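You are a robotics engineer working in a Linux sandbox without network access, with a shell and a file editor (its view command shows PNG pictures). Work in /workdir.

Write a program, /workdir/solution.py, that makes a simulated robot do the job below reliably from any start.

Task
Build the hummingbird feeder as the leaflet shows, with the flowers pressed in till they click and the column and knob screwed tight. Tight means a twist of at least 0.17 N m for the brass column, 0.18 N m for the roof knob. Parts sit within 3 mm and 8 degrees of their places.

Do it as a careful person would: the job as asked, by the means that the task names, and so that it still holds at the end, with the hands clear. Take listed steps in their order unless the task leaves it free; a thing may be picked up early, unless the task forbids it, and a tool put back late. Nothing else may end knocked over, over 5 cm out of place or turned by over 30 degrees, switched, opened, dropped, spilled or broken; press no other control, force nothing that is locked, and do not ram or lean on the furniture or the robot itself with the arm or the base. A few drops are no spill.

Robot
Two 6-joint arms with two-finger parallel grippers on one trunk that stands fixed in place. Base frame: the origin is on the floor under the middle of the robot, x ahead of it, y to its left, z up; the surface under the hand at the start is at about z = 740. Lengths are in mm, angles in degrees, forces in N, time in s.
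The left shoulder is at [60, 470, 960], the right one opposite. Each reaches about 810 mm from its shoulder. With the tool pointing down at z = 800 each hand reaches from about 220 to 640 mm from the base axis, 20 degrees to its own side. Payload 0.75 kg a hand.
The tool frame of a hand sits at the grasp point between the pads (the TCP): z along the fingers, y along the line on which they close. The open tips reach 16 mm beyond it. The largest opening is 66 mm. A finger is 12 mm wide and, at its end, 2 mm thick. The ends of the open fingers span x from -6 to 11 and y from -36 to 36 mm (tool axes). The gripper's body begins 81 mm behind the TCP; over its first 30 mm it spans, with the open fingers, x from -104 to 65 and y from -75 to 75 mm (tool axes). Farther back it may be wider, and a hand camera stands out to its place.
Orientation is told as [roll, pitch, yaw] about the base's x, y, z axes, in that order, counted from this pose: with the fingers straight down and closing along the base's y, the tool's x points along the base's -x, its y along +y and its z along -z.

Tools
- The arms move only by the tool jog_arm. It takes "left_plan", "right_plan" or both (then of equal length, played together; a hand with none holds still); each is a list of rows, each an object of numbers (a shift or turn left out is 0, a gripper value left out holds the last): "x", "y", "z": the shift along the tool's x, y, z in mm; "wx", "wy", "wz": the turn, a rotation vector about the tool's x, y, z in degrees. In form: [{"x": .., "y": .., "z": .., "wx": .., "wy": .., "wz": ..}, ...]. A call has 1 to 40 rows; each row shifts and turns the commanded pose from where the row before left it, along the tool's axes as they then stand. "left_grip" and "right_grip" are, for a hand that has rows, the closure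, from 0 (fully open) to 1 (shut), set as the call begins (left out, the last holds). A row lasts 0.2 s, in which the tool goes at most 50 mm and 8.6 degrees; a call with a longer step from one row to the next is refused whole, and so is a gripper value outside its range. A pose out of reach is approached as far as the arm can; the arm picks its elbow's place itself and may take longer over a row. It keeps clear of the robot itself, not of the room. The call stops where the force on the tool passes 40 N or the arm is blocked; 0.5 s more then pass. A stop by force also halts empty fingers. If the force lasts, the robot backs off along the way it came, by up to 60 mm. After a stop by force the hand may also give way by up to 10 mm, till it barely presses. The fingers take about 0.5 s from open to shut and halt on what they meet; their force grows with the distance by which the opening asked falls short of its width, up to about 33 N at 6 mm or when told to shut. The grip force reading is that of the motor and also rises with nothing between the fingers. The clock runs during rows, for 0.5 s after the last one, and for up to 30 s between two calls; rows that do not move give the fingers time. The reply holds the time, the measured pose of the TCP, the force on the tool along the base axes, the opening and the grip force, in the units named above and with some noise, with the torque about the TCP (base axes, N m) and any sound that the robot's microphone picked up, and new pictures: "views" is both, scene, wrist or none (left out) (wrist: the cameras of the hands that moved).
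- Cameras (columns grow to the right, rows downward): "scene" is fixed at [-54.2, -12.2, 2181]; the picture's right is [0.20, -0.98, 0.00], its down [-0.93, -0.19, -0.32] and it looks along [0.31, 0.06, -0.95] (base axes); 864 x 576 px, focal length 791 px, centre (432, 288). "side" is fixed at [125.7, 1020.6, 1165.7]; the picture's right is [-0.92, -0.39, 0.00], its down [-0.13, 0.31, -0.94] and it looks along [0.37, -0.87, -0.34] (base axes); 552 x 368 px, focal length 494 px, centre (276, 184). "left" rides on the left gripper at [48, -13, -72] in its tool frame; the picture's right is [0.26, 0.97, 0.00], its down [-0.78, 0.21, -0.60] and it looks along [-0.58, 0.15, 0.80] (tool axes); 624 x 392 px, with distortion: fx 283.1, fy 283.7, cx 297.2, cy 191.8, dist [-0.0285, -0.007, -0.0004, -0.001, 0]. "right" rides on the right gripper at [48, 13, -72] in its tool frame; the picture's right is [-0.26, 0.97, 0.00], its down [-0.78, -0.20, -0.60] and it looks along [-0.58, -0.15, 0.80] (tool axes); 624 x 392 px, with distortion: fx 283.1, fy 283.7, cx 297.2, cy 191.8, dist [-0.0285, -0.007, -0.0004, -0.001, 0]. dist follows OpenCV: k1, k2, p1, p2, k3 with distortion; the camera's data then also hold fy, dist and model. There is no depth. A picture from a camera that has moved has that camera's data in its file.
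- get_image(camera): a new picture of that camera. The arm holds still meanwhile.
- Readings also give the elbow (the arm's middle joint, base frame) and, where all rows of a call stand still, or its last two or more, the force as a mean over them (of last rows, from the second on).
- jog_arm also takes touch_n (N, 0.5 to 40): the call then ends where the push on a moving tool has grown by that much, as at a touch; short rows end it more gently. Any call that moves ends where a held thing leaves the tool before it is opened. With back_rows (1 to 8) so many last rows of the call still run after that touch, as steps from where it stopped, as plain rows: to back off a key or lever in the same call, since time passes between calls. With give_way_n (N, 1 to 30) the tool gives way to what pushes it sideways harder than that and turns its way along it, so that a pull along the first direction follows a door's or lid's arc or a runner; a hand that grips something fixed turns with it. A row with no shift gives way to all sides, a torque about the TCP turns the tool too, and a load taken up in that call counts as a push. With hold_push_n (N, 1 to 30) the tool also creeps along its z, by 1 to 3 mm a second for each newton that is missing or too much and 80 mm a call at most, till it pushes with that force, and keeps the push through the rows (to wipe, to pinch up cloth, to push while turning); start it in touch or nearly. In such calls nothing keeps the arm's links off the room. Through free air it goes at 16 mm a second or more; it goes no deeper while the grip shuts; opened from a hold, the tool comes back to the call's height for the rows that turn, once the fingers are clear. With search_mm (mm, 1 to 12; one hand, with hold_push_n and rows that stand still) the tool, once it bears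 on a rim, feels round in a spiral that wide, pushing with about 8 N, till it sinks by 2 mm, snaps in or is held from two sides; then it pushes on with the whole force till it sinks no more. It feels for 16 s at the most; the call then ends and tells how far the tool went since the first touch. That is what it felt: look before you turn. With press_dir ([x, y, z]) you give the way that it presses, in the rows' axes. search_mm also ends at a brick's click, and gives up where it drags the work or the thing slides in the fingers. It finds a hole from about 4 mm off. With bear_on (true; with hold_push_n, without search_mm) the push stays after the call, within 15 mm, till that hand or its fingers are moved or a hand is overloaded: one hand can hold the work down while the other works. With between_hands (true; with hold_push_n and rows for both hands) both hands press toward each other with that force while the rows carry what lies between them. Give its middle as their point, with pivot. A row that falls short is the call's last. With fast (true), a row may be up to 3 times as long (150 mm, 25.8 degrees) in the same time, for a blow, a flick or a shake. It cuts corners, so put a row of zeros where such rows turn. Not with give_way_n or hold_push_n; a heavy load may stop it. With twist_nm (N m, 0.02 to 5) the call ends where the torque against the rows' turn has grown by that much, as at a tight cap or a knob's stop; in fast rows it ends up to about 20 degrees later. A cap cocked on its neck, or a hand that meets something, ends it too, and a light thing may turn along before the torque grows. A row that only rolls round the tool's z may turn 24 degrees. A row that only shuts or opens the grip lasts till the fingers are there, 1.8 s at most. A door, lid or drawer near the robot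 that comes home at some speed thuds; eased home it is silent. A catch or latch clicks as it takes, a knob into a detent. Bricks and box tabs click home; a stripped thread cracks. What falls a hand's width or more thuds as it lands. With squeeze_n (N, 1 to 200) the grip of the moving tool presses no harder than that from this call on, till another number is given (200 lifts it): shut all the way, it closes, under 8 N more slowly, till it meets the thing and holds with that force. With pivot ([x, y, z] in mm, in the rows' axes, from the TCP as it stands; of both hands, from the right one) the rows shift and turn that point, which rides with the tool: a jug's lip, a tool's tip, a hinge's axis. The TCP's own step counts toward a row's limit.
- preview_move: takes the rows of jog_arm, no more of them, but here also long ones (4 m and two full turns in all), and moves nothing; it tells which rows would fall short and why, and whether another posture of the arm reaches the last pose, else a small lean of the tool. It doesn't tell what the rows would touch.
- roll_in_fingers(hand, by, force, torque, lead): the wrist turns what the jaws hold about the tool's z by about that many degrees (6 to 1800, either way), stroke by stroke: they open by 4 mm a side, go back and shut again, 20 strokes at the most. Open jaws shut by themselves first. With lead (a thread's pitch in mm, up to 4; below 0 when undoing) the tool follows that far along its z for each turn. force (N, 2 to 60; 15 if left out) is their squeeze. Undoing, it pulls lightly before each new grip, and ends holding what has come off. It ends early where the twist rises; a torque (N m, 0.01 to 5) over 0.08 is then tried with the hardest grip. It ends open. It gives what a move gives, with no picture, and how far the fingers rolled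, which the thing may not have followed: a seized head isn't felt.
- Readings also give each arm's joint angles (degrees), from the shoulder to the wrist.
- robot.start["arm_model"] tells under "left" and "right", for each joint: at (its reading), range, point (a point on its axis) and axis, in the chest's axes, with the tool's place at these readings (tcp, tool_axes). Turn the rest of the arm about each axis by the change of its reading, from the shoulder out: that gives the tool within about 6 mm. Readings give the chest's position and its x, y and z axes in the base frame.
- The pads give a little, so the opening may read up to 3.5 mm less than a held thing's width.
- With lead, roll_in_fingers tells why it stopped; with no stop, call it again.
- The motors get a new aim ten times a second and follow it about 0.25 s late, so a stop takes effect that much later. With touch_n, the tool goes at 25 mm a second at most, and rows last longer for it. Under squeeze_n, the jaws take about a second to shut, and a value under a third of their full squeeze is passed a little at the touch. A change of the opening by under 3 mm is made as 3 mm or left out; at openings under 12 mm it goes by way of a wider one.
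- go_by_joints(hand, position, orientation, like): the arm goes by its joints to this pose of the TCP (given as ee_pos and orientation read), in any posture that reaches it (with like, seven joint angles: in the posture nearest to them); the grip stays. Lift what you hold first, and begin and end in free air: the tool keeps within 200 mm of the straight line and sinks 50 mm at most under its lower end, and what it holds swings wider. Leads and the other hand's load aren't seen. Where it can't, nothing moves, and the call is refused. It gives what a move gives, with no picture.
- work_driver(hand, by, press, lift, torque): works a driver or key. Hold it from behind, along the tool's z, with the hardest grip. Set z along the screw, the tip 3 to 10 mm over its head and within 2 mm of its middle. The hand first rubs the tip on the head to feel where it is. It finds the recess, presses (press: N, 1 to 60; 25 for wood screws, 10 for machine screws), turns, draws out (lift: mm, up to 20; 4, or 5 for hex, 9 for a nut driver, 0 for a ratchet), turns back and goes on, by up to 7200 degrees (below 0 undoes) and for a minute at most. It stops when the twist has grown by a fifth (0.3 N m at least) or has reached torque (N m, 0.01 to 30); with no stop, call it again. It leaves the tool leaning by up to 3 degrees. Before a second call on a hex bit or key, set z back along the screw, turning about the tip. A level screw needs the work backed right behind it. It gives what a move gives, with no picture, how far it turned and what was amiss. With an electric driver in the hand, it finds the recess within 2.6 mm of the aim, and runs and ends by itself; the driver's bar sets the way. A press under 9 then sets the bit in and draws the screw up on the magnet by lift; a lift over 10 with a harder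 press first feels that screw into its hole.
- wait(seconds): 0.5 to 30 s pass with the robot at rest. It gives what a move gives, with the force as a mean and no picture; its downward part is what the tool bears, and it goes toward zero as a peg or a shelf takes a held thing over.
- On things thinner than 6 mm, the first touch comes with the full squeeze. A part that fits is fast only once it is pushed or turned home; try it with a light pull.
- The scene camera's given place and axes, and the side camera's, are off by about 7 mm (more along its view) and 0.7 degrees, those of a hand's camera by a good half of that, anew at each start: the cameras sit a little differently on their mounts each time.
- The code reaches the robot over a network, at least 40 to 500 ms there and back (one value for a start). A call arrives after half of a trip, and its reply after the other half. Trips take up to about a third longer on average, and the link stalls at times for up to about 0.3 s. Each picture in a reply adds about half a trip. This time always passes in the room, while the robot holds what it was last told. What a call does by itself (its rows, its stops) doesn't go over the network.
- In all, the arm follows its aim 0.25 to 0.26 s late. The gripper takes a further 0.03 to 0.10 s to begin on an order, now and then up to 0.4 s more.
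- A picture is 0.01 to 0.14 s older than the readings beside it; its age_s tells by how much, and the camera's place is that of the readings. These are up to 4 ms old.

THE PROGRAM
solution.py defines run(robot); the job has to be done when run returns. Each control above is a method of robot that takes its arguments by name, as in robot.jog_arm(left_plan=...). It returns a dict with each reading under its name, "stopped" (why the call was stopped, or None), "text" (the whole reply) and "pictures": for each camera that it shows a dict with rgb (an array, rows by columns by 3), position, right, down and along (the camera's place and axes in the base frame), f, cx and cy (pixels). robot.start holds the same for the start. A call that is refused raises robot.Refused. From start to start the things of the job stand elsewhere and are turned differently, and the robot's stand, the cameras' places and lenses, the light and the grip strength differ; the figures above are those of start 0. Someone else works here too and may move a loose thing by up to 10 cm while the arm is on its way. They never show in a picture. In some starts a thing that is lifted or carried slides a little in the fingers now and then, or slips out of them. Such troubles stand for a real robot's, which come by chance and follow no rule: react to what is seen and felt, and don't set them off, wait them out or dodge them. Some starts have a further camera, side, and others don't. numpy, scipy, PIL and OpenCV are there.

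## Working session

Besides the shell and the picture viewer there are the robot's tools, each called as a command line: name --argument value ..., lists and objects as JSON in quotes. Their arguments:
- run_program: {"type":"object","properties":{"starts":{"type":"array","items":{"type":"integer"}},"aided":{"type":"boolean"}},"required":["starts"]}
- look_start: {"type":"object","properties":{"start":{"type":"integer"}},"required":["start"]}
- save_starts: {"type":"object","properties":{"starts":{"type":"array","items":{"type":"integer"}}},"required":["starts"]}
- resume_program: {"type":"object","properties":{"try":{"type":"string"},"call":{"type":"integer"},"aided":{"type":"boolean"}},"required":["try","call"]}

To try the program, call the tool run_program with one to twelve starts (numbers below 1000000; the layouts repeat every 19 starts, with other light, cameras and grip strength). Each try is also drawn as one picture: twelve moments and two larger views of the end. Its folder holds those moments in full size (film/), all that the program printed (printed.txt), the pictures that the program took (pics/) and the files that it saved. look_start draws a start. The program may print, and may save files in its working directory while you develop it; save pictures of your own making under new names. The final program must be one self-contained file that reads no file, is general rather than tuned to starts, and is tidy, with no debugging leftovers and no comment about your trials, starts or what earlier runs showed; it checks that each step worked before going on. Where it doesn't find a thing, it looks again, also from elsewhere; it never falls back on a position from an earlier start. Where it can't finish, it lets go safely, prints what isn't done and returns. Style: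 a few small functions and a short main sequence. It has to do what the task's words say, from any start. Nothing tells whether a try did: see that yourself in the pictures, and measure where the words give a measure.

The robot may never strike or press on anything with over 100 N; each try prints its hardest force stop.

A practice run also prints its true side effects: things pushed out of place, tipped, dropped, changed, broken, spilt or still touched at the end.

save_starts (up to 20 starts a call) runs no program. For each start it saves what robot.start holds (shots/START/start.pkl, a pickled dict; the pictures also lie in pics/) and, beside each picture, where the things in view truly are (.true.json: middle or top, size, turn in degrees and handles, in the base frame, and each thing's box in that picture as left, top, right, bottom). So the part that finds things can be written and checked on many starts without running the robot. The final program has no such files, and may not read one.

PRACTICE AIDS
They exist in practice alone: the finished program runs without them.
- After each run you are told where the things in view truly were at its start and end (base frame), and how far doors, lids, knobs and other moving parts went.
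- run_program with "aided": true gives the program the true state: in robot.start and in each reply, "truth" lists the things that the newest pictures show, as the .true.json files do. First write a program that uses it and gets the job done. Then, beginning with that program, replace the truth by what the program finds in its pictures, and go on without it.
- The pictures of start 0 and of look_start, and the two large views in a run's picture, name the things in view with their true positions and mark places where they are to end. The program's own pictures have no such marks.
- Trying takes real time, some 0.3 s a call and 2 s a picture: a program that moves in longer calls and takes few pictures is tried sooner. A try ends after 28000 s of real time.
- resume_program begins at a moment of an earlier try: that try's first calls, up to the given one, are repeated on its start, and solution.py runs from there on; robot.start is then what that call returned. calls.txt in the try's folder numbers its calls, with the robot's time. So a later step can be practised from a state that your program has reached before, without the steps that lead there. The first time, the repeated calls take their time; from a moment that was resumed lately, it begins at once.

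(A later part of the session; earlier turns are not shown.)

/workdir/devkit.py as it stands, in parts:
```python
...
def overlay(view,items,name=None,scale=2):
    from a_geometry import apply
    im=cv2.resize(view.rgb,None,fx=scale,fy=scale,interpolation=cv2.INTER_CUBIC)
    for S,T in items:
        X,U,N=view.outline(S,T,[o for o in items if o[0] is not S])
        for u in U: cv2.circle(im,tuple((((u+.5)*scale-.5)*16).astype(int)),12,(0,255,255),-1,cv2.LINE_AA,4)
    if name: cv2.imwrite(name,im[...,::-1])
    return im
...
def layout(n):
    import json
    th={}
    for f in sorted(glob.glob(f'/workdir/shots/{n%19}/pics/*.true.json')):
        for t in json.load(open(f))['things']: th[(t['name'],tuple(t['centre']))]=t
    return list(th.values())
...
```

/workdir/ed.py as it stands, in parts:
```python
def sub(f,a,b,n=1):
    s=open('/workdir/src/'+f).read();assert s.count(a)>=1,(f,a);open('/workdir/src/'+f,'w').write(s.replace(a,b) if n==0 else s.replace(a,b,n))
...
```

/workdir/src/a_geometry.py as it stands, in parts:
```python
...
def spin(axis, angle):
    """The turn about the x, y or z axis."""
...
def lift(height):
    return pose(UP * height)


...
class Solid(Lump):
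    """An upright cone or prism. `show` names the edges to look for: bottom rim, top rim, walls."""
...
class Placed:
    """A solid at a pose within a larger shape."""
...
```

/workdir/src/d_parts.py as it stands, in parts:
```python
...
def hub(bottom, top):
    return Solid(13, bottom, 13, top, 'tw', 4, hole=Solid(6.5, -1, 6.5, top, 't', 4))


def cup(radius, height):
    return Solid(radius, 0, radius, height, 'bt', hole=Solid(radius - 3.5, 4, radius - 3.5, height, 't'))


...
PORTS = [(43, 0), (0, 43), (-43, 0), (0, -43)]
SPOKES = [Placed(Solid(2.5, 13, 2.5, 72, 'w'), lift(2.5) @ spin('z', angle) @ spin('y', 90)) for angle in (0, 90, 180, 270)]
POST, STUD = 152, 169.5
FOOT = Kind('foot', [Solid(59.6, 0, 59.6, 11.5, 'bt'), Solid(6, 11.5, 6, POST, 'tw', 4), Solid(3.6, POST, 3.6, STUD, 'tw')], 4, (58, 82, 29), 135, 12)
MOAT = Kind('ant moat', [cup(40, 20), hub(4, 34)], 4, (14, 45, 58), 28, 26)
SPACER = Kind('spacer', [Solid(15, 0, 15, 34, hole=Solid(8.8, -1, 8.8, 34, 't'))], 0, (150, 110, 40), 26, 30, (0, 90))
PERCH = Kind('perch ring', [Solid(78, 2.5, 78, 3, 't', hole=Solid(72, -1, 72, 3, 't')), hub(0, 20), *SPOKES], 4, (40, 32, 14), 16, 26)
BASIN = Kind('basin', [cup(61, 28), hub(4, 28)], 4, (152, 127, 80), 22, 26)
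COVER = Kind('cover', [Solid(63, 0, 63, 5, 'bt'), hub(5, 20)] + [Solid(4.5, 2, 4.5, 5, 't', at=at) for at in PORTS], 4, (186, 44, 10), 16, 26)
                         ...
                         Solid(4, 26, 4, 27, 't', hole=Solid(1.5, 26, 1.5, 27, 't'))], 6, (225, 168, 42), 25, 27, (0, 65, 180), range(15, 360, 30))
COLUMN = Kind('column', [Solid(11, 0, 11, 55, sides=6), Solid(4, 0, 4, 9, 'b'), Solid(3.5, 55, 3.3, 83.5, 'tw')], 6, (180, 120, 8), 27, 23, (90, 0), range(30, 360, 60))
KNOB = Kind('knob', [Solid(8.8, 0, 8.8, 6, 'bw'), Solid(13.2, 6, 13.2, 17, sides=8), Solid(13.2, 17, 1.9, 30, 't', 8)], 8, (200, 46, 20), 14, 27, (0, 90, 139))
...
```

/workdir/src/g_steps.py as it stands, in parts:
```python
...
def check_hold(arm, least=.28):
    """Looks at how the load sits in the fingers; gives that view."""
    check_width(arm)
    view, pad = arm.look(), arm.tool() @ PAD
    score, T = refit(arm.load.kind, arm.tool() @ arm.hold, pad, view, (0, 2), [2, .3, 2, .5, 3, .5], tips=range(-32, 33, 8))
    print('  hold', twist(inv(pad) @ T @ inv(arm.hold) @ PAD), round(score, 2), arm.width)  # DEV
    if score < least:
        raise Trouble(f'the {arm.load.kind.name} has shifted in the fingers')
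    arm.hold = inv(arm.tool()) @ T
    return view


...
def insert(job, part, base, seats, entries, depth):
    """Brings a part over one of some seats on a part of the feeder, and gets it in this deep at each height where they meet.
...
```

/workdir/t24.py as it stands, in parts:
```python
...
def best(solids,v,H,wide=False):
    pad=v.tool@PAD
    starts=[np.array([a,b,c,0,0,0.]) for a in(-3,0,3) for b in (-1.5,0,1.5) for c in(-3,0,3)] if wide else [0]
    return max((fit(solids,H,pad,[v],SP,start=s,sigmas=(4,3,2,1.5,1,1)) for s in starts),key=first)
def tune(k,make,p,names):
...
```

```bash
cd /workdir; cat t24.py; echo ------; cat devkit.py; echo ------; cat exp.py; echo -----; cat dev.py; echo ----; cat t22.py; echo ----; cat ed.py; cat lg.sh fn.sh
```

```text
from devkit import *
from h_build import *
import d_parts as DP
def held(k):
    out=[]
    for f in sorted(glob.glob(f'runs/04[123]*/state_{k}.pkl')):
        job=load(None,f);v=job.shots[0]
        if len(job.shots)==3 and v.arm.hold is not None: out.append((f[5:16],v,v.tool@v.arm.hold))
    return out
SP=[4,1.5,4,1,4,1]
def best(solids,v,H,wide=False):
    pad=v.tool@PAD
    starts=[np.array([a,b,c,0,0,0.]) for a in(-3,0,3) for b in (-1.5,0,1.5) for c in(-3,0,3)] if wide else [0]
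    return max((fit(solids,H,pad,[v],SP,start=s,sigmas=(4,3,2,1.5,1,1)) for s in starts),key=first)
def tune(k,make,p,names):
    V=held(k);p=np.array(p,float)
    for it in range(2):
        V=[(n,v,best(make(*p),v,H,True)[1]) for n,v,H in V]
        sc=lambda p:np.mean([best(make(*p),v,H)[0] for n,v,H in V])
        cur=sc(p);print('start',round(cur,3))
        for step in ((1.5,.7) if it==0 else (.6,.3)):
            for j in range(len(p)):
                for d in (1,-1):
                    while True:
                        q=p.copy();q[j]+=d*step;s=sc(q)
                        if s<=cur+.001: break
                        p,cur=q,s
            print(dict(zip(names,p.round(1).tolist())),round(cur,3),flush=True)
    for n,v,H in V:
        s,T=best(make(*p),v,H);print(n,v.arm.side,round(s,2),(inv(v.tool@PAD)@T)[:3,3].round(1),round(lean(T),1))
    return V,make(*p)
if __name__=='__main__':
    mk=lambda rb,r,h,w,a,hole:[Solid(rb,0,r,h,'bt',hole=Solid(r-w,4,r-w,h,'t')),Solid(a,4,a,34,'tw',4,hole=Solid(hole,-1,hole,34,'t',4))]
    V,S=tune(2,mk,[40,40,18,3.5,13,6.5],'rb r h w a hole'.split())
    ims=[overlay(v,[(S,best(S,v,H)[1])],scale=2)[:440,300:950] for n,v,H in V[-6:]]
    cv2.imwrite('v/m.png',np.vstack([np.hstack(ims[:3]),np.hstack(ims[3:])])[...,::-1])
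------
"""dev harness: logging robot wrapper, checkpoints, overlays"""
import sys,pickle,os,time,glob
sys.path.insert(0,'/workdir/src')
import numpy as np,cv2
np.set_printoptions(precision=2,suppress=True,linewidth=220)
class Logged:
    def __init__(s,robot,n0=0):
        s._r=robot;s.start=robot.start;s.Refused=robot.Refused;s.n=n0;s.f=open('calls.log','w');s.truth=robot.start.get('truth');s.clock=robot.start['clock']
    def note(s,arm,rep):
        if arm.side+'_moment' in rep:
            with open('trace.txt','a') as f: print(s.n,int(arm.side=='left'),*arm.q,*arm.aim,*rep[arm.side+'_wrist_force'],*rep[arm.side+'_moment'],file=f)
    def remarks(s,rep):
        return ' / '.join(l for l in rep['text'].split('\n') if not l.startswith(('left_','right_','clock','chest','left joints','right joints','truth','stops so far')))
    def __getattr__(s,name):
        if name.startswith('_'): raise AttributeError(name)
        def f(**kw):
            s.n+=1;rep=getattr(s._r,name)(**kw);s.clock=rep.get('clock',s.clock)
            if rep.get('truth'): s.truth=rep['truth']
            h=kw.get('hand') or kw.get('camera') or ('left' if 'left_plan' in kw else 'right')
            k={a:(len(b) if a.endswith('_plan') else b) for a,b in kw.items()}
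            print(s.n,round(s.clock,1),name,k,'|',*[rep.get(h+x) for x in('_ee_pos','_orientation','_wrist_force','_moment','_width','_finger_force')],'|',rep.get('stopped'),s.remarks(rep),file=s.f,flush=True)
            return rep
        return f
def save(job,name):
    r=job.robot
    import d_parts as D
    class P(pickle.Pickler):
        def persistent_id(s,o): return 'robot' if o is r else o.name if type(o).__name__=='Kind' and o in D.KINDS else None
    for a in job.arms: a.reply={k:v for k,v in a.reply.items() if k!='pictures'}
    if name!='survey': job.views=None
    P(open(f'state_{name}.pkl','wb')).dump((r.n,job));print('== checkpoint',name,'call',r.n,'t',round(r.clock))
def load(robot,path):
    import d_parts as D
    KN={k.name:k for k in vars(D).values() if isinstance(k,D.Kind)}
    class U(pickle.Unpickler):
        def persistent_load(s,k): return robot if k=='robot' else KN[k]
    n,job=U(open(path,'rb')).load()
    if robot is not None: robot.n=n
    return job
def overlay(view,items,name=None,scale=2):
    from a_geometry import apply
    im=cv2.resize(view.rgb,None,fx=scale,fy=scale,interpolation=cv2.INTER_CUBIC)
    for S,T in items:
        X,U,N=view.outline(S,T,[o for o in items if o[0] is not S])
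        for u in U: cv2.circle(im,tuple((((u+.5)*scale-.5)*16).astype(int)),12,(0,255,255),-1,cv2.LINE_AA,4)
    if name: cv2.imwrite(name,im[...,::-1])
    return im
TN={'feeder foot':'FOOT','ant moat':'MOAT','bamboo spacer':'SPACER','perch ring':'PERCH','nectar basin':'BASIN','feeder cover':'COVER','feeder roof':'ROOF','feeder flower':'FLOWER','brass column':'COLUMN','roof knob':'KNOB'}
def truth_parts(things):
    import d_parts as D
    out=[]
    for t in things:
        if t['name'] in TN:
            k=getattr(D,TN[t['name']]);out.append(D.Part(k,D.pose(t['centre'])@D.spin('z',t['yaw'])@D.spin('y',t['tilt'])@D.lift(-t['size'][2]/2)))
    return out
def layout(n):
    import json
    th={}
    for f in sorted(glob.glob(f'/workdir/shots/{n%19}/pics/*.true.json')):
        for t in json.load(open(f))['things']: th[(t['name'],tuple(t['centre']))]=t
    return list(th.values())
def picfile(run,call):
    """picture file of a get_image call of a run (call numbers of calls.log)"""
    calls=[int(l.split()[0]) for l in open(f'/workdir/runs/{run}/calls.log') if ' get_image ' in l]
    files=sorted((f for f in glob.glob(f'/workdir/runs/{run}/pics/*.png') if not os.path.basename(f).startswith('000')),key=lambda f:int(os.path.basename(f).split('_')[0]))
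    return files[len(files)-len(calls)+calls.index(call)]
def reply_at(run,call):
    """q, width of both arms at a call"""
    q={}
    for l in open(f'/workdir/runs/{run}/trace.txt'):
        v=l.split()
        if int(v[0])<=call: q['left' if v[1]=='1' else 'right']=np.array(v[2:8],float)
    w={}
    for l in open(f'/workdir/runs/{run}/calls.log'):
        if int(l.split()[0])<=call and 'jog_arm' in l:
            w['left' if 'left_plan' in l else 'right']=float(l.split('|')[1].split()[-2])
    return q,w
def view_at(job,run,call):
    import json,b_vision as B,c_arm as C
    f=picfile(run,call);p=json.load(open(f[:-3]+'json'));p['rgb']=cv2.imread(f)[...,::-1].copy()
    q,w=reply_at(run,call)
    for a in job.arms: a.q=q.get(a.side,a.q);a.width=w.get(a.side,a.width)
    arm=job.arms[0 if 'left' in f.split('/')[-1] else 1]
    v=B.View(arm,p)
    v.others=[([B.Lump(c) for piece in B.FINGER for c in B.both_fingers(piece,arm.other.width)]+[B.Lump(C.BODY)],arm.other.tool())]
    return v
------
from devkit import *
from h_build import *
import h_build,contextlib,traceback
h_build.save=save
def tr(R,name): return [(t['centre'],t['yaw'],t['tilt']) for t in R.truth if name in t['name']]
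def quiet(f):
    with open('log.txt','w',buffering=1) as o, contextlib.redirect_stdout(o):
        try: f()
        except Exception: traceback.print_exc(file=o)
    L=open('log.txt').read().split('\n')
    print(*[l[:110] for l in L if l.startswith(('Trouble','Giving','The feeder')) or 'Error' in l][-8:],sep='\n')
def go_on(robot,path,n=None):
    R=Logged(robot);job=load(R,path)
    for a in job.arms: a.read(robot.start)
    k=path.split('_')[-1][:-4];k=0 if k=='survey' else int(k)
    for i,step in list(enumerate(STEPS))[k:n]:
        attempt(job,*step[1:]);save(job,i+1)
    clear_hands(job)
-----
import sys
sys.path.insert(0,'/workdir')
from exp import *
def run(robot):
    quiet(lambda: h_build.run(Logged(robot)))
----
from devkit import *
from h_build import *
job=load(None,sys.argv[1])
part=job.next_part(COLUMN);print(part.pose,job.foot.pose[:3,3],job.wall)
goals=[lift(8)@job.foot.pose@s for s in turned(lift(160),0)]
for arm in job.arms:
    room=Room(job,arm,but=part)
    for name,frames,above in (('here',facets(COLUMN,part.pose),40),('there',goals,38)):
        t=np.array([[room.hardship(F@part.grasp(tilt),part.width+9,above) for F in frames] for tilt in TILTS]).min(1)
        s=np.array([[strain(arm,F@part.grasp(tilt)) for F in frames] for tilt in TILTS]).min(1)
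        print(arm.side,name,{int(a):(round(b),round(c)) for a,b,c in zip(TILTS,t,s) if b<1e9})
print([p[:2,3] for p in free_places(job,part)],job.edge,job.site)
import time;t=time.time()
try: plan(job,part,goals,38)
except Trouble as e: print(e)
print(time.time()-t)
from sw import topview
cv2.imwrite('v/m.png',cv2.resize(topview(job.clutter,job.loose+job.built),None,fx=2,fy=2,interpolation=0))
----
def sub(f,a,b,n=1):
    s=open('/workdir/src/'+f).read();assert s.count(a)>=1,(f,a);open('/workdir/src/'+f,'w').write(s.replace(a,b) if n==0 else s.replace(a,b,n))
def cut(f,a,b,new=''):
    s=open('/workdir/src/'+f).read();i=s.index(a);j=s.index(b,i) if b else len(s);open('/workdir/src/'+f,'w').write(s[:i]+new+s[j:])
#!/bin/bash
# lg.sh run [before] : trouble context
grep -v -E "^   (press|stroke|drag)|^  track" runs/$1/log.txt | grep -B${2:-3} -E "^TROUBLE" | cut -c1-${3:-190} | head -${4:-40}
c () 
{ 
    awk -v a=$2 -v b=$3 '$1>=a&&$1<=b' runs/$1/calls.log | sed 's/jog_arm//; s/right_//g; s/left_//g; s/| None//; s/None //g; s/, .squeeze_n.: 200//' | cut -c1-${4:-200}
}
q () 
{ 
    awk -v a=$2 -v b=$3 '$1>=a&&$1<=b{printf "%s %s q:",$1,$2; for(i=3;i<=8;i++) printf " %.0f",$i; printf "  aim:"; for(i=9;i<=14;i++) printf " %.0f",$i; print ""}' runs/$1/trace.txt
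}
```

```bash
cd /workdir; cat > t25.py <<'EOF'
from t24 import *
mk=lambda z0,rb,r,h,w,a,hole,top:[Solid(rb,z0,r,h,'bt',hole=Solid(r-w,4,r-w,h,'t')),Solid(a,4,a,top,'tw',4,hole=Solid(hole,-1,hole,top,'t',4))]
V,S=tune(2,mk,[2,40,40,18,3.2,13,6.5,34],'z0 rb r h w a hole top'.split())
ims=[overlay(v,[(S,best(S,v,H)[1])],scale=2)[:440,300:950] for n,v,H in V[-6:]]
cv2.imwrite('v/m.png',np.vstack([np.hstack(ims[:3]),np.hstack(ims[3:])])[...,::-1])
EOF
time python t25.py; python - <<'EOF'
import sys; sys.path.insert(0,'/workdir')
from devkit import *
for t in layout(0): print(t['name'],t['size'],t.get('centre'),t.get('tilt'))
EOF
```

```text
start 0.8
{'z0': 3.5, 'rb': 40.0, 'r': 40.0, 'h': 18.0, 'w': 3.2, 'a': 13.0, 'hole': 6.5, 'top': 34.0} 0.835
{'z0': 3.5, 'rb': 40.0, 'r': 40.0, 'h': 18.0, 'w': 3.2, 'a': 13.0, 'hole': 6.5, 'top': 34.0} 0.835
start 0.835
{'z0': 3.5, 'rb': 40.0, 'r': 40.0, 'h': 18.0, 'w': 3.2, 'a': 13.0, 'hole': 6.5, 'top': 34.0} 0.835
{'z0': 3.8, 'rb': 40.0, 'r': 40.0, 'h': 18.0, 'w': 3.2, 'a': 13.0, 'hole': 6.5, 'top': 34.0} 0.844
041_start14 left 0.84 [18.7  0.1 18.7] 0.6
041_start16 left 0.86 [19.2  0.3 19.4] 0.9
041_start2/ left 0.85 [15.6  0.3 18.9] 0.6
041_start3/ left 0.82 [19.5  0.  18.3] 1.0
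041_start5/ left 0.82 [20.8  0.8 18.9] 0.9
041_start6/ left 0.86 [17.1  0.1 19.3] 1.4
041_start7/ left 0.82 [21.9 -0.2 19.4] 0.5
042_start1/ left 0.86 [18.8  0.2 16.9] 1.3
042_start16 left 0.86 [18.5  0.2 18.1] 1.0
042_start3/ left 0.83 [18.1  0.1 18.7] 0.5
042_start6/ left 0.85 [14.5  0.1 21. ] 0.9
042_start7/ left 0.85 [19.  -0.2 19.8] 1.3
043_start4/ left 0.87 [18.9  0.3 23. ] 1.3
043_start6/ left 0.85 [19.3  0.2 21.4] 3.2
043_start7/ left 0.85 [17.9 -1.  23.4] 1.5
043_start8/ left 0.81 [18.4  0.1 24.5] 3.5
feeder foot [120.0, 120.0, 169.0] [535.0, 43.0, 824.0] 0
ant moat [80.0, 80.0, 34.0] [390.0, 308.0, 757.0] 0
bamboo spacer [30.0, 30.0, 34.0] [503.0, 305.0, 757.0] 0
perch ring [156.0, 156.0, 20.0] [500.0, 472.0, 750.0] 0
nectar basin [122.0, 122.0, 28.0] [546.0, 194.0, 754.0] 0
feeder cover [126.0, 126.0, 20.0] [549.0, -109.0, 750.0] 0
feeder roof [136.0, 136.0, 34.0] [538.0, -267.0, 757.0] 0
feeder flower [28.0, 28.0, 27.0] [363.0, -202.0, 753.0] 0
feeder flower [28.0, 28.0, 27.0] [428.0, 136.0, 753.0] 0
feeder flower [28.0, 28.0, 27.0] [327.0, -88.0, 753.0] 0
feeder flower [28.0, 28.0, 27.0] [404.0, 34.0, 753.0] 0
brass column [25.0, 25.0, 84.0] [346.0, -154.0, 751.0] 93
roof knob [29.0, 29.0, 30.0] [436.0, -325.0, 763.0] 0
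shaft cap [22.0, 22.0, 20.0] [435.0, -441.0, 758.0] 0
crab trap leaflet [420.0, 193.0, 265.0] [731.0, -157.0, 873.0] 0
real	0m19.696s
user	0m19.727s
sys	0m0.132s
```

View /workdir/v/m.png

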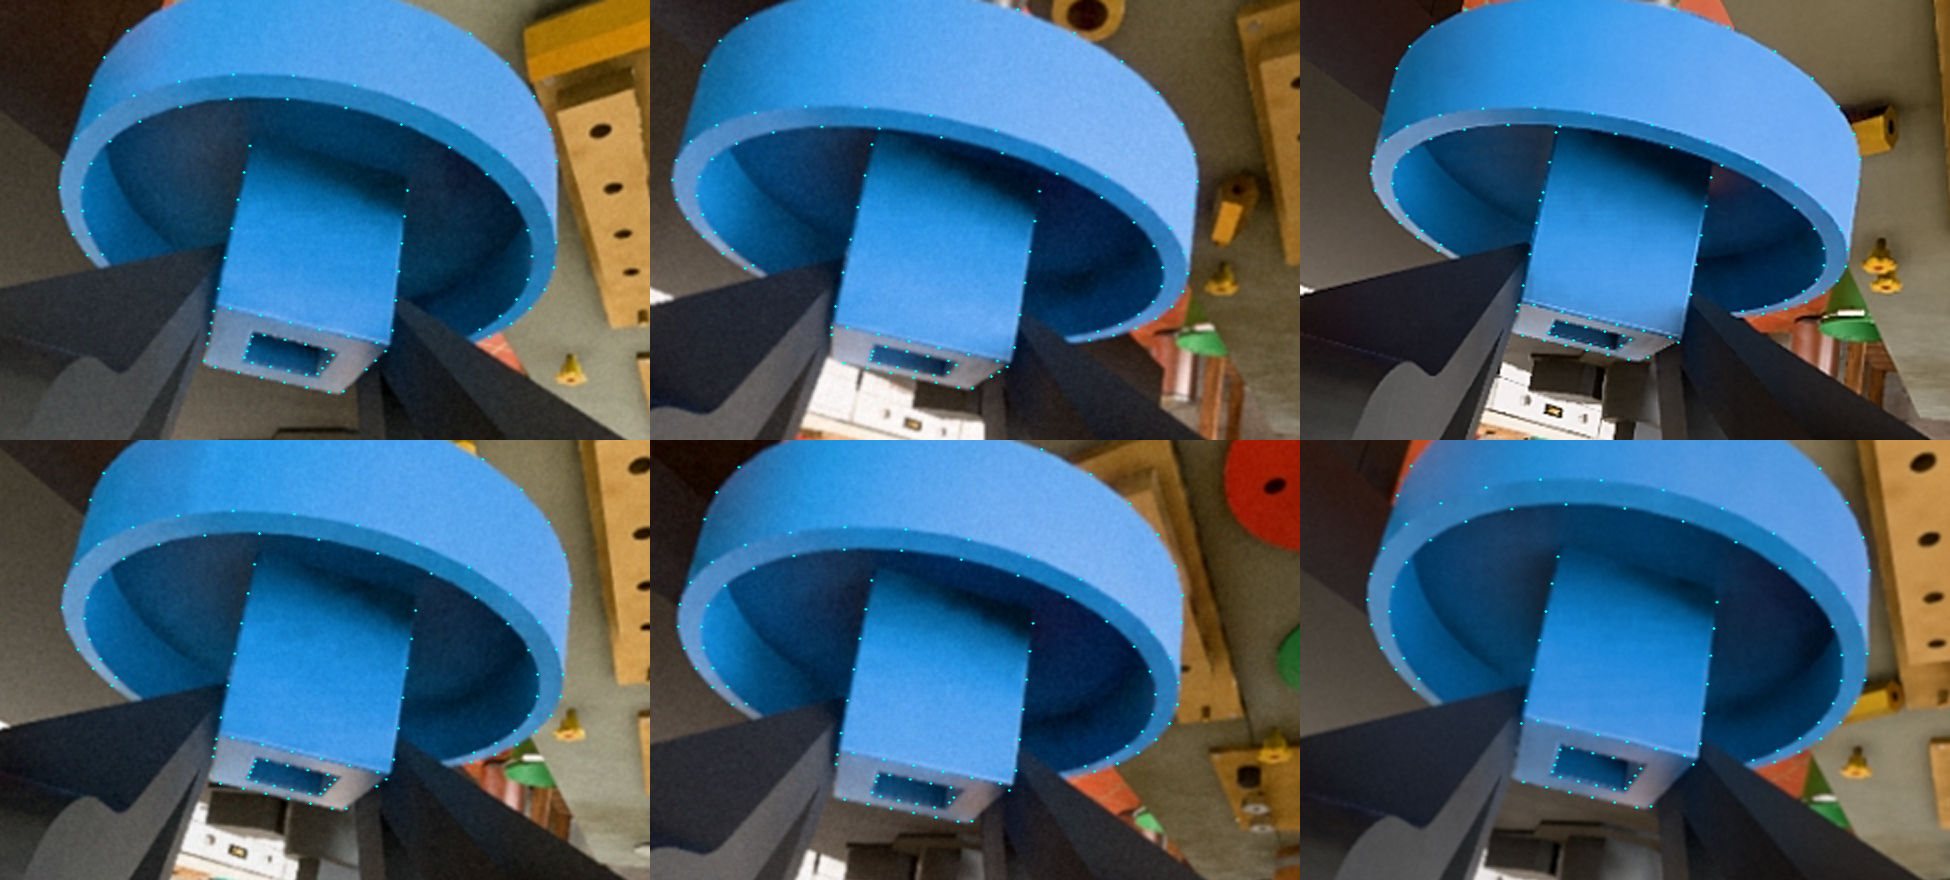

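```bash
cd /workdir; cat > t25.py <<'EOF'
from t24 import *
which=sys.argv[1]
H=lambda a,hole,b,top:Solid(a,b,a,top,'tw',4,hole=Solid(hole,-1,hole,top,'t',4))
M={'basin':(5,lambda z0,rb,r,h,w,a,hole,top:[Solid(rb,z0,r,h,'bt',hole=Solid(r-w,4,r-w,h,'t')),H(a,hole,4,top)],[0,61,61,28,3.5,13,6.5,28],'z0 rb r h w a hole top'),
'spacer':(3,lambda r,h,hole:[Solid(r,0,r,h,hole=Solid(hole,-1,hole,h,'t'))],[15,34,8.8],'r h hole'),
'perch':(4,lambda ro,ri,z,a,hole,top,sz,sr:[Solid(ro,z-.5,ro,z,'t',hole=Solid(ri,-1,ri,z,'t')),H(a,hole,0,top)]+[Placed(Solid(sr,13,sr,72,'w'),lift(sz)@spin('z',an)@spin('y',90)) for an in (0,90,180,270)],[78,72,3,13,6.5,20,2.5,2.5],'ro ri z a hole top sz sr'),
'cover':(6,lambda r,z0,t,a,hole,top,pr,pd:[Solid(r,z0,r,t,'bt'),H(a,hole,t,top)]+[Solid(pr,2,pr,t,'t',at=np.array(at)*pd/43) for at in PORTS],[63,0,5,13,6.5,20,4.5,43],'r z0 t a hole top pr pd'),
'roof':(13,lambda r,z0,t,a,zb,top,hole:[Solid(r,z0,r,t,'bt'),Solid(r,t,a,zb,''),Solid(a,zb,a,top,hole=Solid(hole,0,hole,top,'t'))],[67.7,0,3,13,21,34,4.5],'r z0 t a zb top hole'),
'column':(11,lambda a,h,r,r2,top:[Solid(a,0,a,h,sides=6),Solid(4,0,4,9,'b'),Solid(r,h,r2,top,'tw')],[11,55,3.5,3.3,83.5],'a h r r2 top'),
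'knob':(14,lambda r,z1,a,z2,t,top:[Solid(r,0,r,z1,'bw'),Solid(a,z1,a,z2,sides=8),Solid(a,z2,t,top,'t',8)],[8.8,6,13.2,17,1.9,30],'r z1 a z2 t top')}
k,mk,p,names=M[which]
V,S=tune(k,mk,p,names.split())
ims=[overlay(v,[(S,best(S,v,H)[1])],scale=2)[:440,200:1000] for n,v,H in V[-4:]]
cv2.imwrite(f'v/{which}.png',np.vstack([np.hstack(ims[:2]),np.hstack(ims[2:])])[...,::-1])
EOF
for w in basin spacer perch cover roof column knob; do echo == $w; python t25.py $w 2>&1 | awk '/^start|^\{/{print; next} {n++; s=s" "$3} END{print s}' | sed -n '1p;6,7p' ; done
```

```text
== basin
start 0.726
{'z0': 0.0, 'rb': 61.0, 'r': 61.7, 'h': 28.0, 'w': 3.2, 'a': 13.0, 'hole': 6.8, 'top': 28.0} 0.779
 0.78 0.83 0.83 0.82 0.75 0.71 0.76 0.77 0.74 0.83 0.74 0.78 0.76 0.83 0.76 0.75
== spacer
start 0.773
{'r': 15.0, 'h': 33.7, 'hole': 8.8} 0.775
 0.81 0.73 0.77 0.8 0.77 0.78 0.81 0.73 0.68 0.8 0.77 0.8 0.76 0.77 0.79 0.79 0.82
== perch
start 0.64
{'ro': 78.7, 'ri': 72.0, 'z': 2.9, 'a': 13.0, 'hole': 7.2, 'top': 18.5, 'sz': 4.0, 'sr': 2.2} 0.746
 0.8 0.74 0.76 0.76 0.75 0.58 0.76 0.73 0.78 0.75 0.75 0.75 0.75 0.78 0.73 0.76
== cover
start 0.745
{'r': 63.0, 'z0': 0.0, 't': 5.0, 'a': 12.7, 'hole': 6.5, 'top': 20.0, 'pr': 4.5, 'pd': 43.0} 0.749
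 0.67 0.76 0.79 0.69 0.73 0.76 0.77 0.76 0.7 0.78 0.7 0.82 0.72 0.75 0.82
== roof
start 0.719
{'r': 68.0, 'z0': -0.3, 't': 3.0, 'a': 13.0, 'zb': 20.7, 'top': 34.0, 'hole': 4.5} 0.73
 0.66 0.66 0.83 0.66 0.81 0.69 0.8 0.73
== column
start 0.674
{'a': 11.0, 'h': 56.5, 'r': 3.5, 'r2': 3.3, 'top': 82.8} 0.753
 0.78 0.73 0.76 0.76 0.78 0.72 0.83 0.68
== knob
start 0.702
{'r': 8.8, 'z1': 6.0, 'a': 13.2, 'z2': 16.7, 't': 1.9, 'top': 29.4} 0.711
 0.75 0.61 0.71 0.69 0.77 0.76 0.76 0.63
```

```bash
cd /workdir; python - <<'EOF'
import cv2,numpy as np
a=[cv2.imread(f'v/{w}.png') for w in ('perch','column')]
cv2.imwrite('v/m.png',np.vstack([a[0],a[1][:440]]))
EOF
```

```text
(no output)
```

View /workdir/v/m.png

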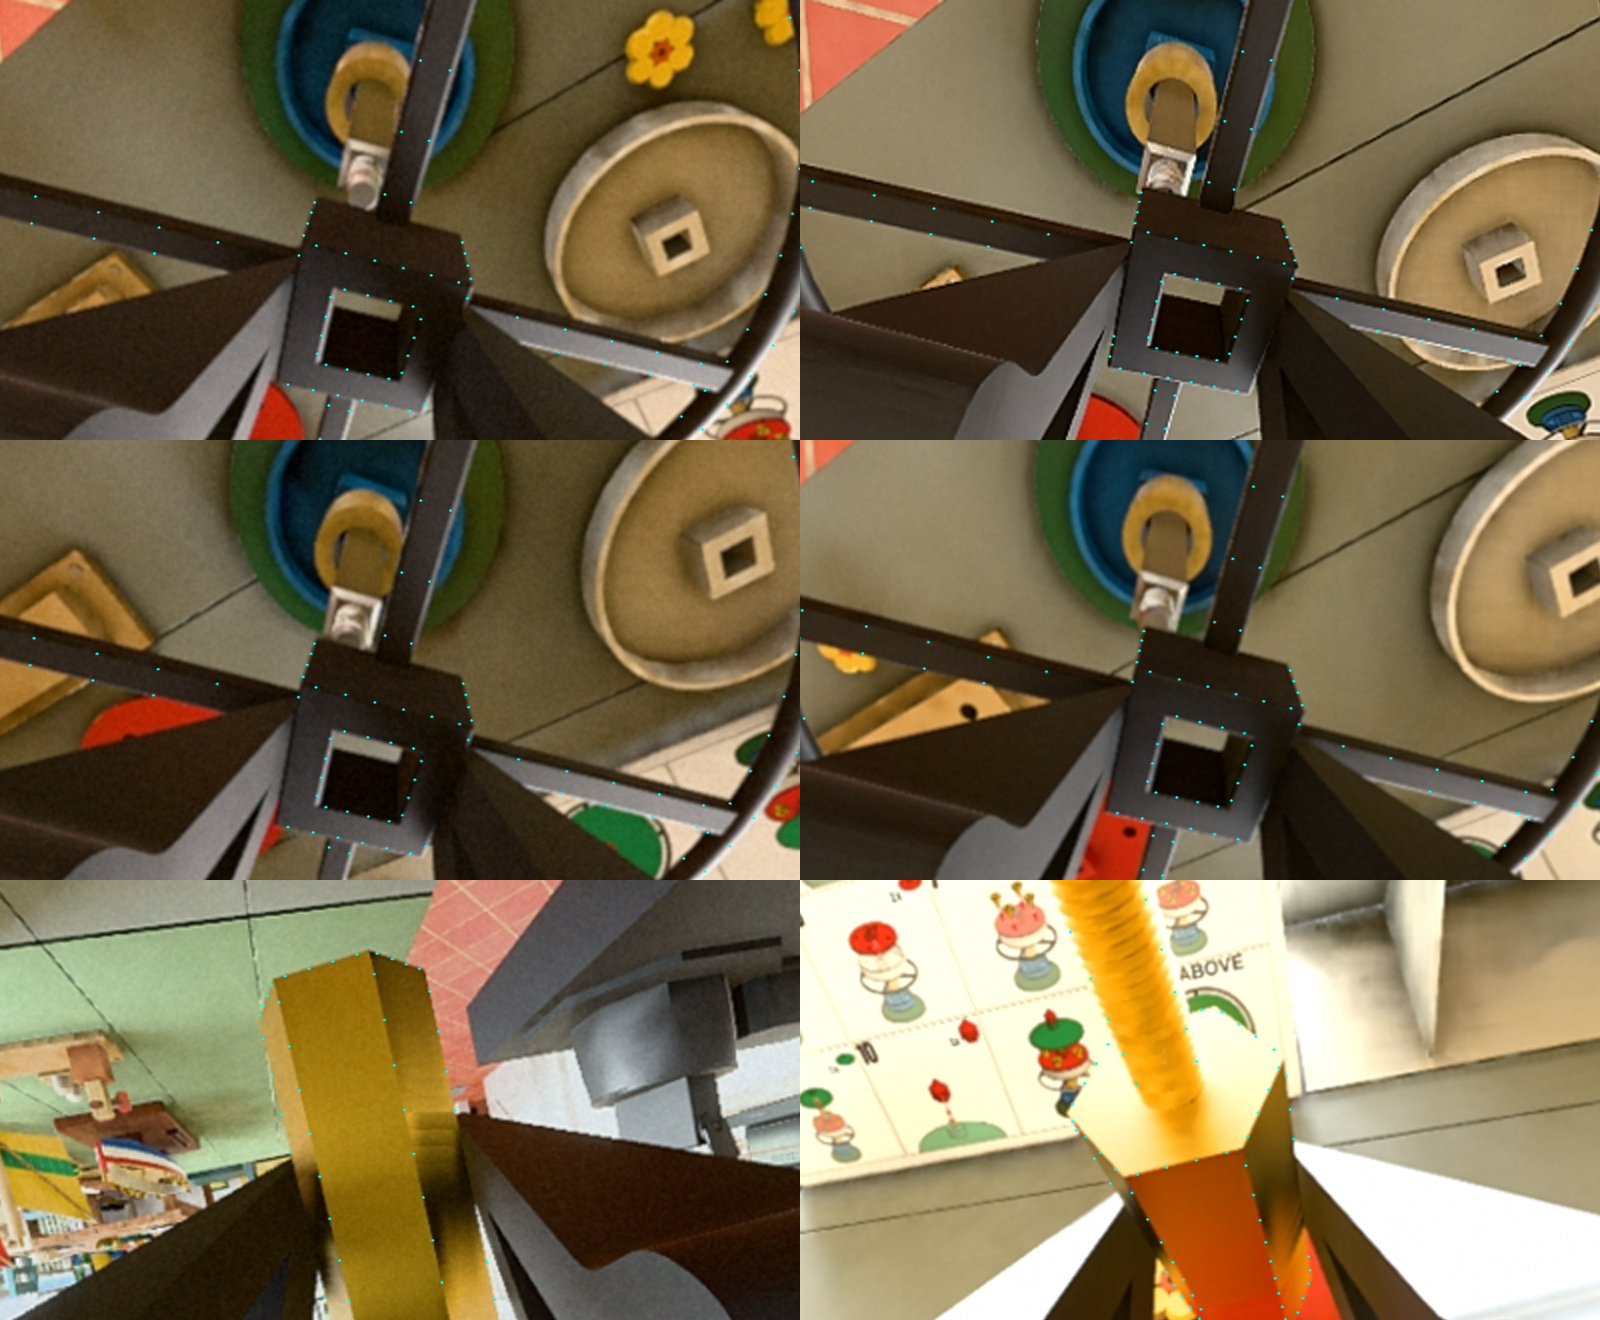

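```bash
cd /workdir; cat > t26.py <<'EOF'
from t24 import *
H=lambda a,hole,b,top:Solid(a,b,a,top,'tw',4,hole=Solid(hole,-1,hole,top,'t',4))
mk=lambda ro,ri,z,hole,sz,sr:[Solid(ro,z-.5,ro,z,'t',hole=Solid(ri,-1,ri,z,'t')),H(13,hole,0,20)]+[Placed(Solid(sr,13,sr,72,'w',4),lift(sz)@spin('z',an)@spin('y',90)) for an in (0,90,180,270)]
V,S=tune(4,mk,[78,72,3,6.6,3,2.5],'ro ri z hole sz sr'.split())
ims=[overlay(v,[(S,best(S,v,H)[1])],scale=2)[:600,100:1100] for n,v,H in V[-4:]]
cv2.imwrite(f'v/m.png',np.vstack([np.hstack(ims[:2]),np.hstack(ims[2:])])[...,::-1])
EOF
python t26.py | head -9
```

```text
start 0.719
{'ro': 78.0, 'ri': 72.0, 'z': 3.0, 'hole': 6.6, 'sz': 1.5, 'sr': 2.5} 0.727
{'ro': 78.7, 'ri': 72.7, 'z': 3.0, 'hole': 6.6, 'sz': 1.5, 'sr': 2.5} 0.742
start 0.75
{'ro': 79.3, 'ri': 72.7, 'z': 2.4, 'hole': 7.2, 'sz': 2.1, 'sr': 2.5} 0.772
{'ro': 79.3, 'ri': 72.7, 'z': 2.7, 'hole': 7.2, 'sz': 2.1, 'sr': 2.5} 0.775
041_start1/ left 0.82 [-0.6  0.3 16. ] 0.8
041_start14 left 0.8 [-0.5  0.3 17.3] 0.2
041_start16 left 0.81 [-0.1  0.4 16.5] 1.8
```

View /workdir/v/m.png

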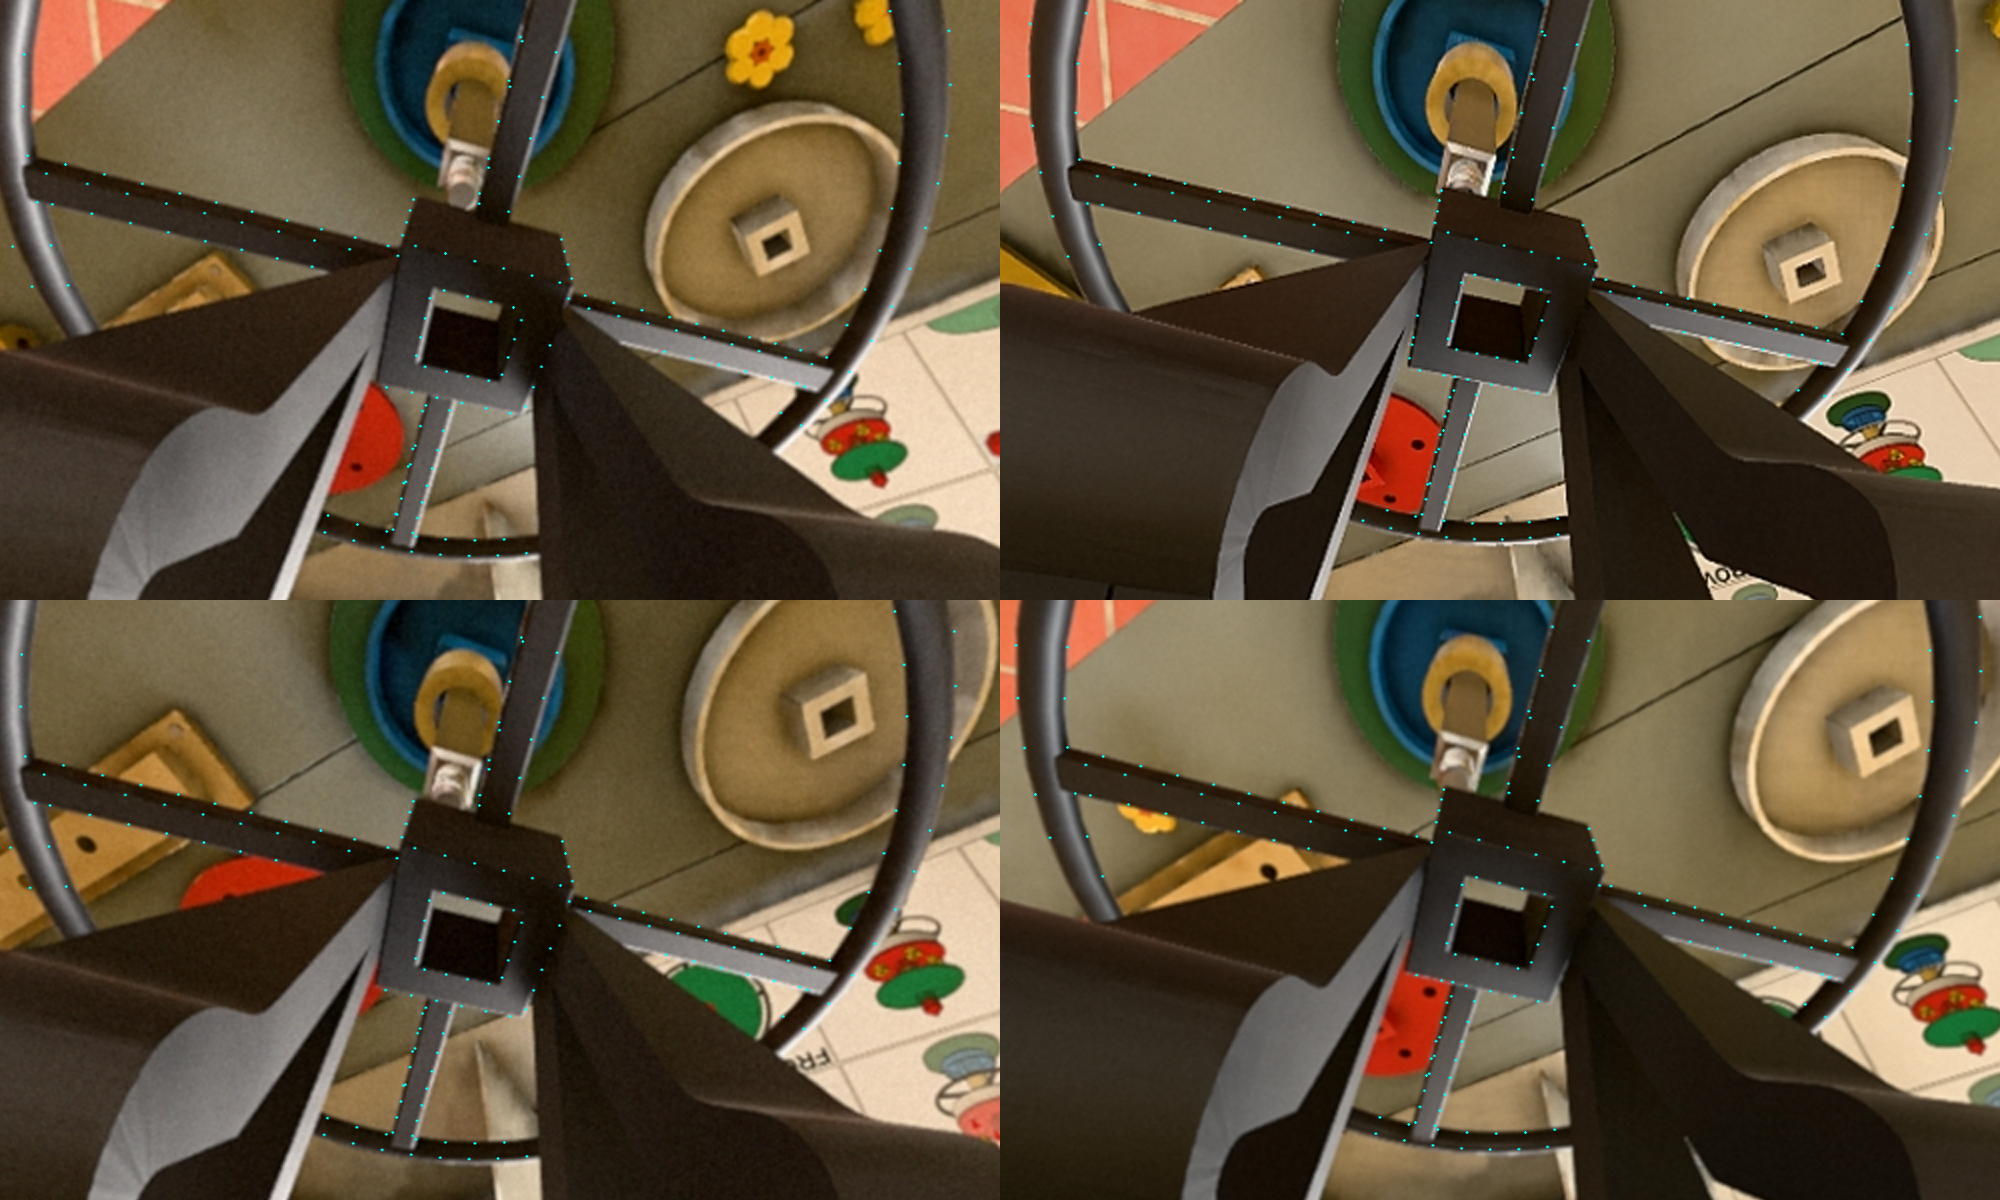

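```bash
cd /workdir; cp -r src old/src_043; python - <<'EOF'
from ed import *
sub('d_parts.py','''def cup(radius, height):
    return Solid(radius, 0, radius, height, 'bt', hole=Solid(radius - 3.5, 4, radius - 3.5, height, 't'))''','''def cup(radius, bottom, top):
    return Solid(radius, bottom, radius, top, 'bt', hole=Solid(radius - 3.2, 4.5, radius - 3.2, top, 't'))''')
sub('d_parts.py',"[cup(40, 20), hub(4, 34)]","[Solid(35, 0, 35, 3.8, ''), cup(40, 3.8, 18), hub(4, 34)]")
sub('d_parts.py',"[cup(61, 28), hub(4, 28)]","[cup(61.4, 0, 28), hub(4, 28)]")
sub('d_parts.py',"Solid(2.5, 13, 2.5, 72, 'w'), lift(2.5)","Solid(2.5, 13, 2.5, 72, 'w', 4), lift(2.3)")
sub('d_parts.py',"Solid(78, 2.5, 78, 3, 't', hole=Solid(72, -1, 72, 3, 't'))","Solid(78.5, 2.5, 78.5, 3, 't', hole=Solid(72.3, -1, 72.3, 3, 't'))")
sub('d_parts.py',"Solid(6.5, -1, 6.5, top, 't', 4)","Solid(6.6, -1, 6.6, top, 't', 4)")
sub('d_parts.py',"[Solid(11, 0, 11, 55, sides=6), Solid(4, 0, 4, 9, 'b'), Solid(3.5, 55, 3.3, 83.5, 'tw')]","[Solid(11, 0, 11, 56, sides=6), Solid(4, 0, 4, 9, 'b'), Solid(3.5, 56, 3.3, 83.3, 'tw')]")
sub('g_steps.py',"[2, .3, 2, .5, 3, .5]","[2, .6, 2, .5, 3, .5]")
EOF
python t22.py runs/043_start8/state_10.pkl; cat sw.py
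```

```text
[[  -0.09    0.46   -0.88  387.4 ]
 [   0.27   -0.84   -0.47 -287.52]
 [  -0.96   -0.28   -0.05  752.66]
 [   0.      0.      0.      1.  ]] [382.09  59.79 739.51] 632.0928883920888
left here {}
left there {-70: (3, 2), -65: (2, 2), -60: (2, 2), -55: (2, 1), -50: (2, 1), -45: (1, 1), -40: (2, 1), -35: (2, 2), -30: (2, 2), -25: (2, 1), -20: (3, 1), -15: (3, 1), -10: (3, 1), -5: (3, 0), 0: (1, 0), 5: (0, 0), 10: (0, 0), 15: (0, 0), 20: (0, 0), 25: (0, 0), 30: (0, 0), 35: (0, 0), 40: (1, 1), 45: (3, 3), 50: (5, 5), 55: (6, 6), 60: (6, 6), 65: (7, 7), 70: (8, 8)}
right here {-155: (702, 0), -150: (459, 0), -145: (252, 0), -140: (174, 0), -135: (82, 0), -130: (9, 0), -125: (0, 0), -120: (0, 0), -115: (0, 0), -110: (0, 0), -105: (0, 0), -100: (0, 0), -95: (0, 0), -90: (4, 4), -85: (11, 11), -80: (19, 19)}
right there {-70: (5, 4), -65: (5, 4), -60: (4, 4), -55: (4, 4), -50: (5, 4), -45: (5, 4), -40: (5, 5), -35: (7, 6), -30: (8, 7), -25: (11, 9), -20: (21, 13), 20: (16, 5), 25: (3, 0), 30: (0, 0), 35: (0, 0), 40: (0, 0), 45: (0, 0), 50: (1, 1), 55: (4, 4), 60: (5, 5), 65: (6, 6), 70: (7, 7)}
[array([543.49, -30.  ]), array([543.49, 150.  ]), array([433.49, 240.  ]), array([513.49, 230.  ]), array([403.49, 320.  ]), array([483.49, 310.  ]), array([553.49,  50.  ])] 316.835921124902 [381.84  60.  ]
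no way to grasp the column
4.2784810066223145
from exp import *
import time
PATHS={0:'runs/008_start0',7:'runs/024_start7',**{n:f'runs/025_start{n}' for n in(3,5,6,11,14,16,17)}}
def J(n):
    job=load(None,f'/tmp/s{n}/state_survey.pkl')
    for v in job.views: v.lens=np.r_[np.c_[np.diag(v.focal),v.middle],[UP]]
    return job
def istrue(n,k,T):
    import d_parts as DP
    m=apply(T,UP*k.height/2);return any(getattr(DP,TN.get(t['name'],'POST')) is k and norm((m-t['centre'])[:2])<14 and abs(lean(T)-t['tilt'])<20 for t in layout(n))
def crops(views,kind,T,n=6,half=(110,80),scale=4):
    m=apply(T,UP*kind.height/2);ims=[]
    for v in sorted(views,key=lambda v:norm(v.eye-m)):
        u=v.project(m[None])[0]
        if v.sees(m[None])[0] and len(ims)<n:
            im=overlay(v,[(kind.solids,T)],scale=scale);ims.append(cv2.getRectSubPix(im,(2*half[0],2*half[1]),tuple(u*scale)))
    return np.hstack(ims+[ims[0]*0]*(n-len(ims)))[...,::-1]
KN={k.name:k for k in KINDS}
def found(n): return [Part(KN[k],T) for k,T in pickle.load(open(f'/tmp/F{n}.pkl','rb'))]
def topview(P,F,label=''):
    im=np.zeros((205,620),np.float32);P=P[np.argsort(P[:,2])];i=((640-P[:,0])/2).astype(int);j=((600-P[:,1])/2).astype(int);ok=(i>=0)&(i<205)&(j>=0)&(j<620)
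    im[i[ok],j[ok]]=P[ok,2]-TABLE
    im=cv2.applyColorMap(np.clip(im/80*255,0,255).astype(np.uint8),cv2.COLORMAP_TURBO)*(im>0)[...,None].astype(np.uint8)
    for p in F: cv2.polylines(im,[cv2.convexHull((([600,640]-p.points()[:,1::-1])/2).astype(np.int32))],True,(120,120,120))
    cv2.putText(im,label,(3,15),0,.6,(255,255,255));return im
```

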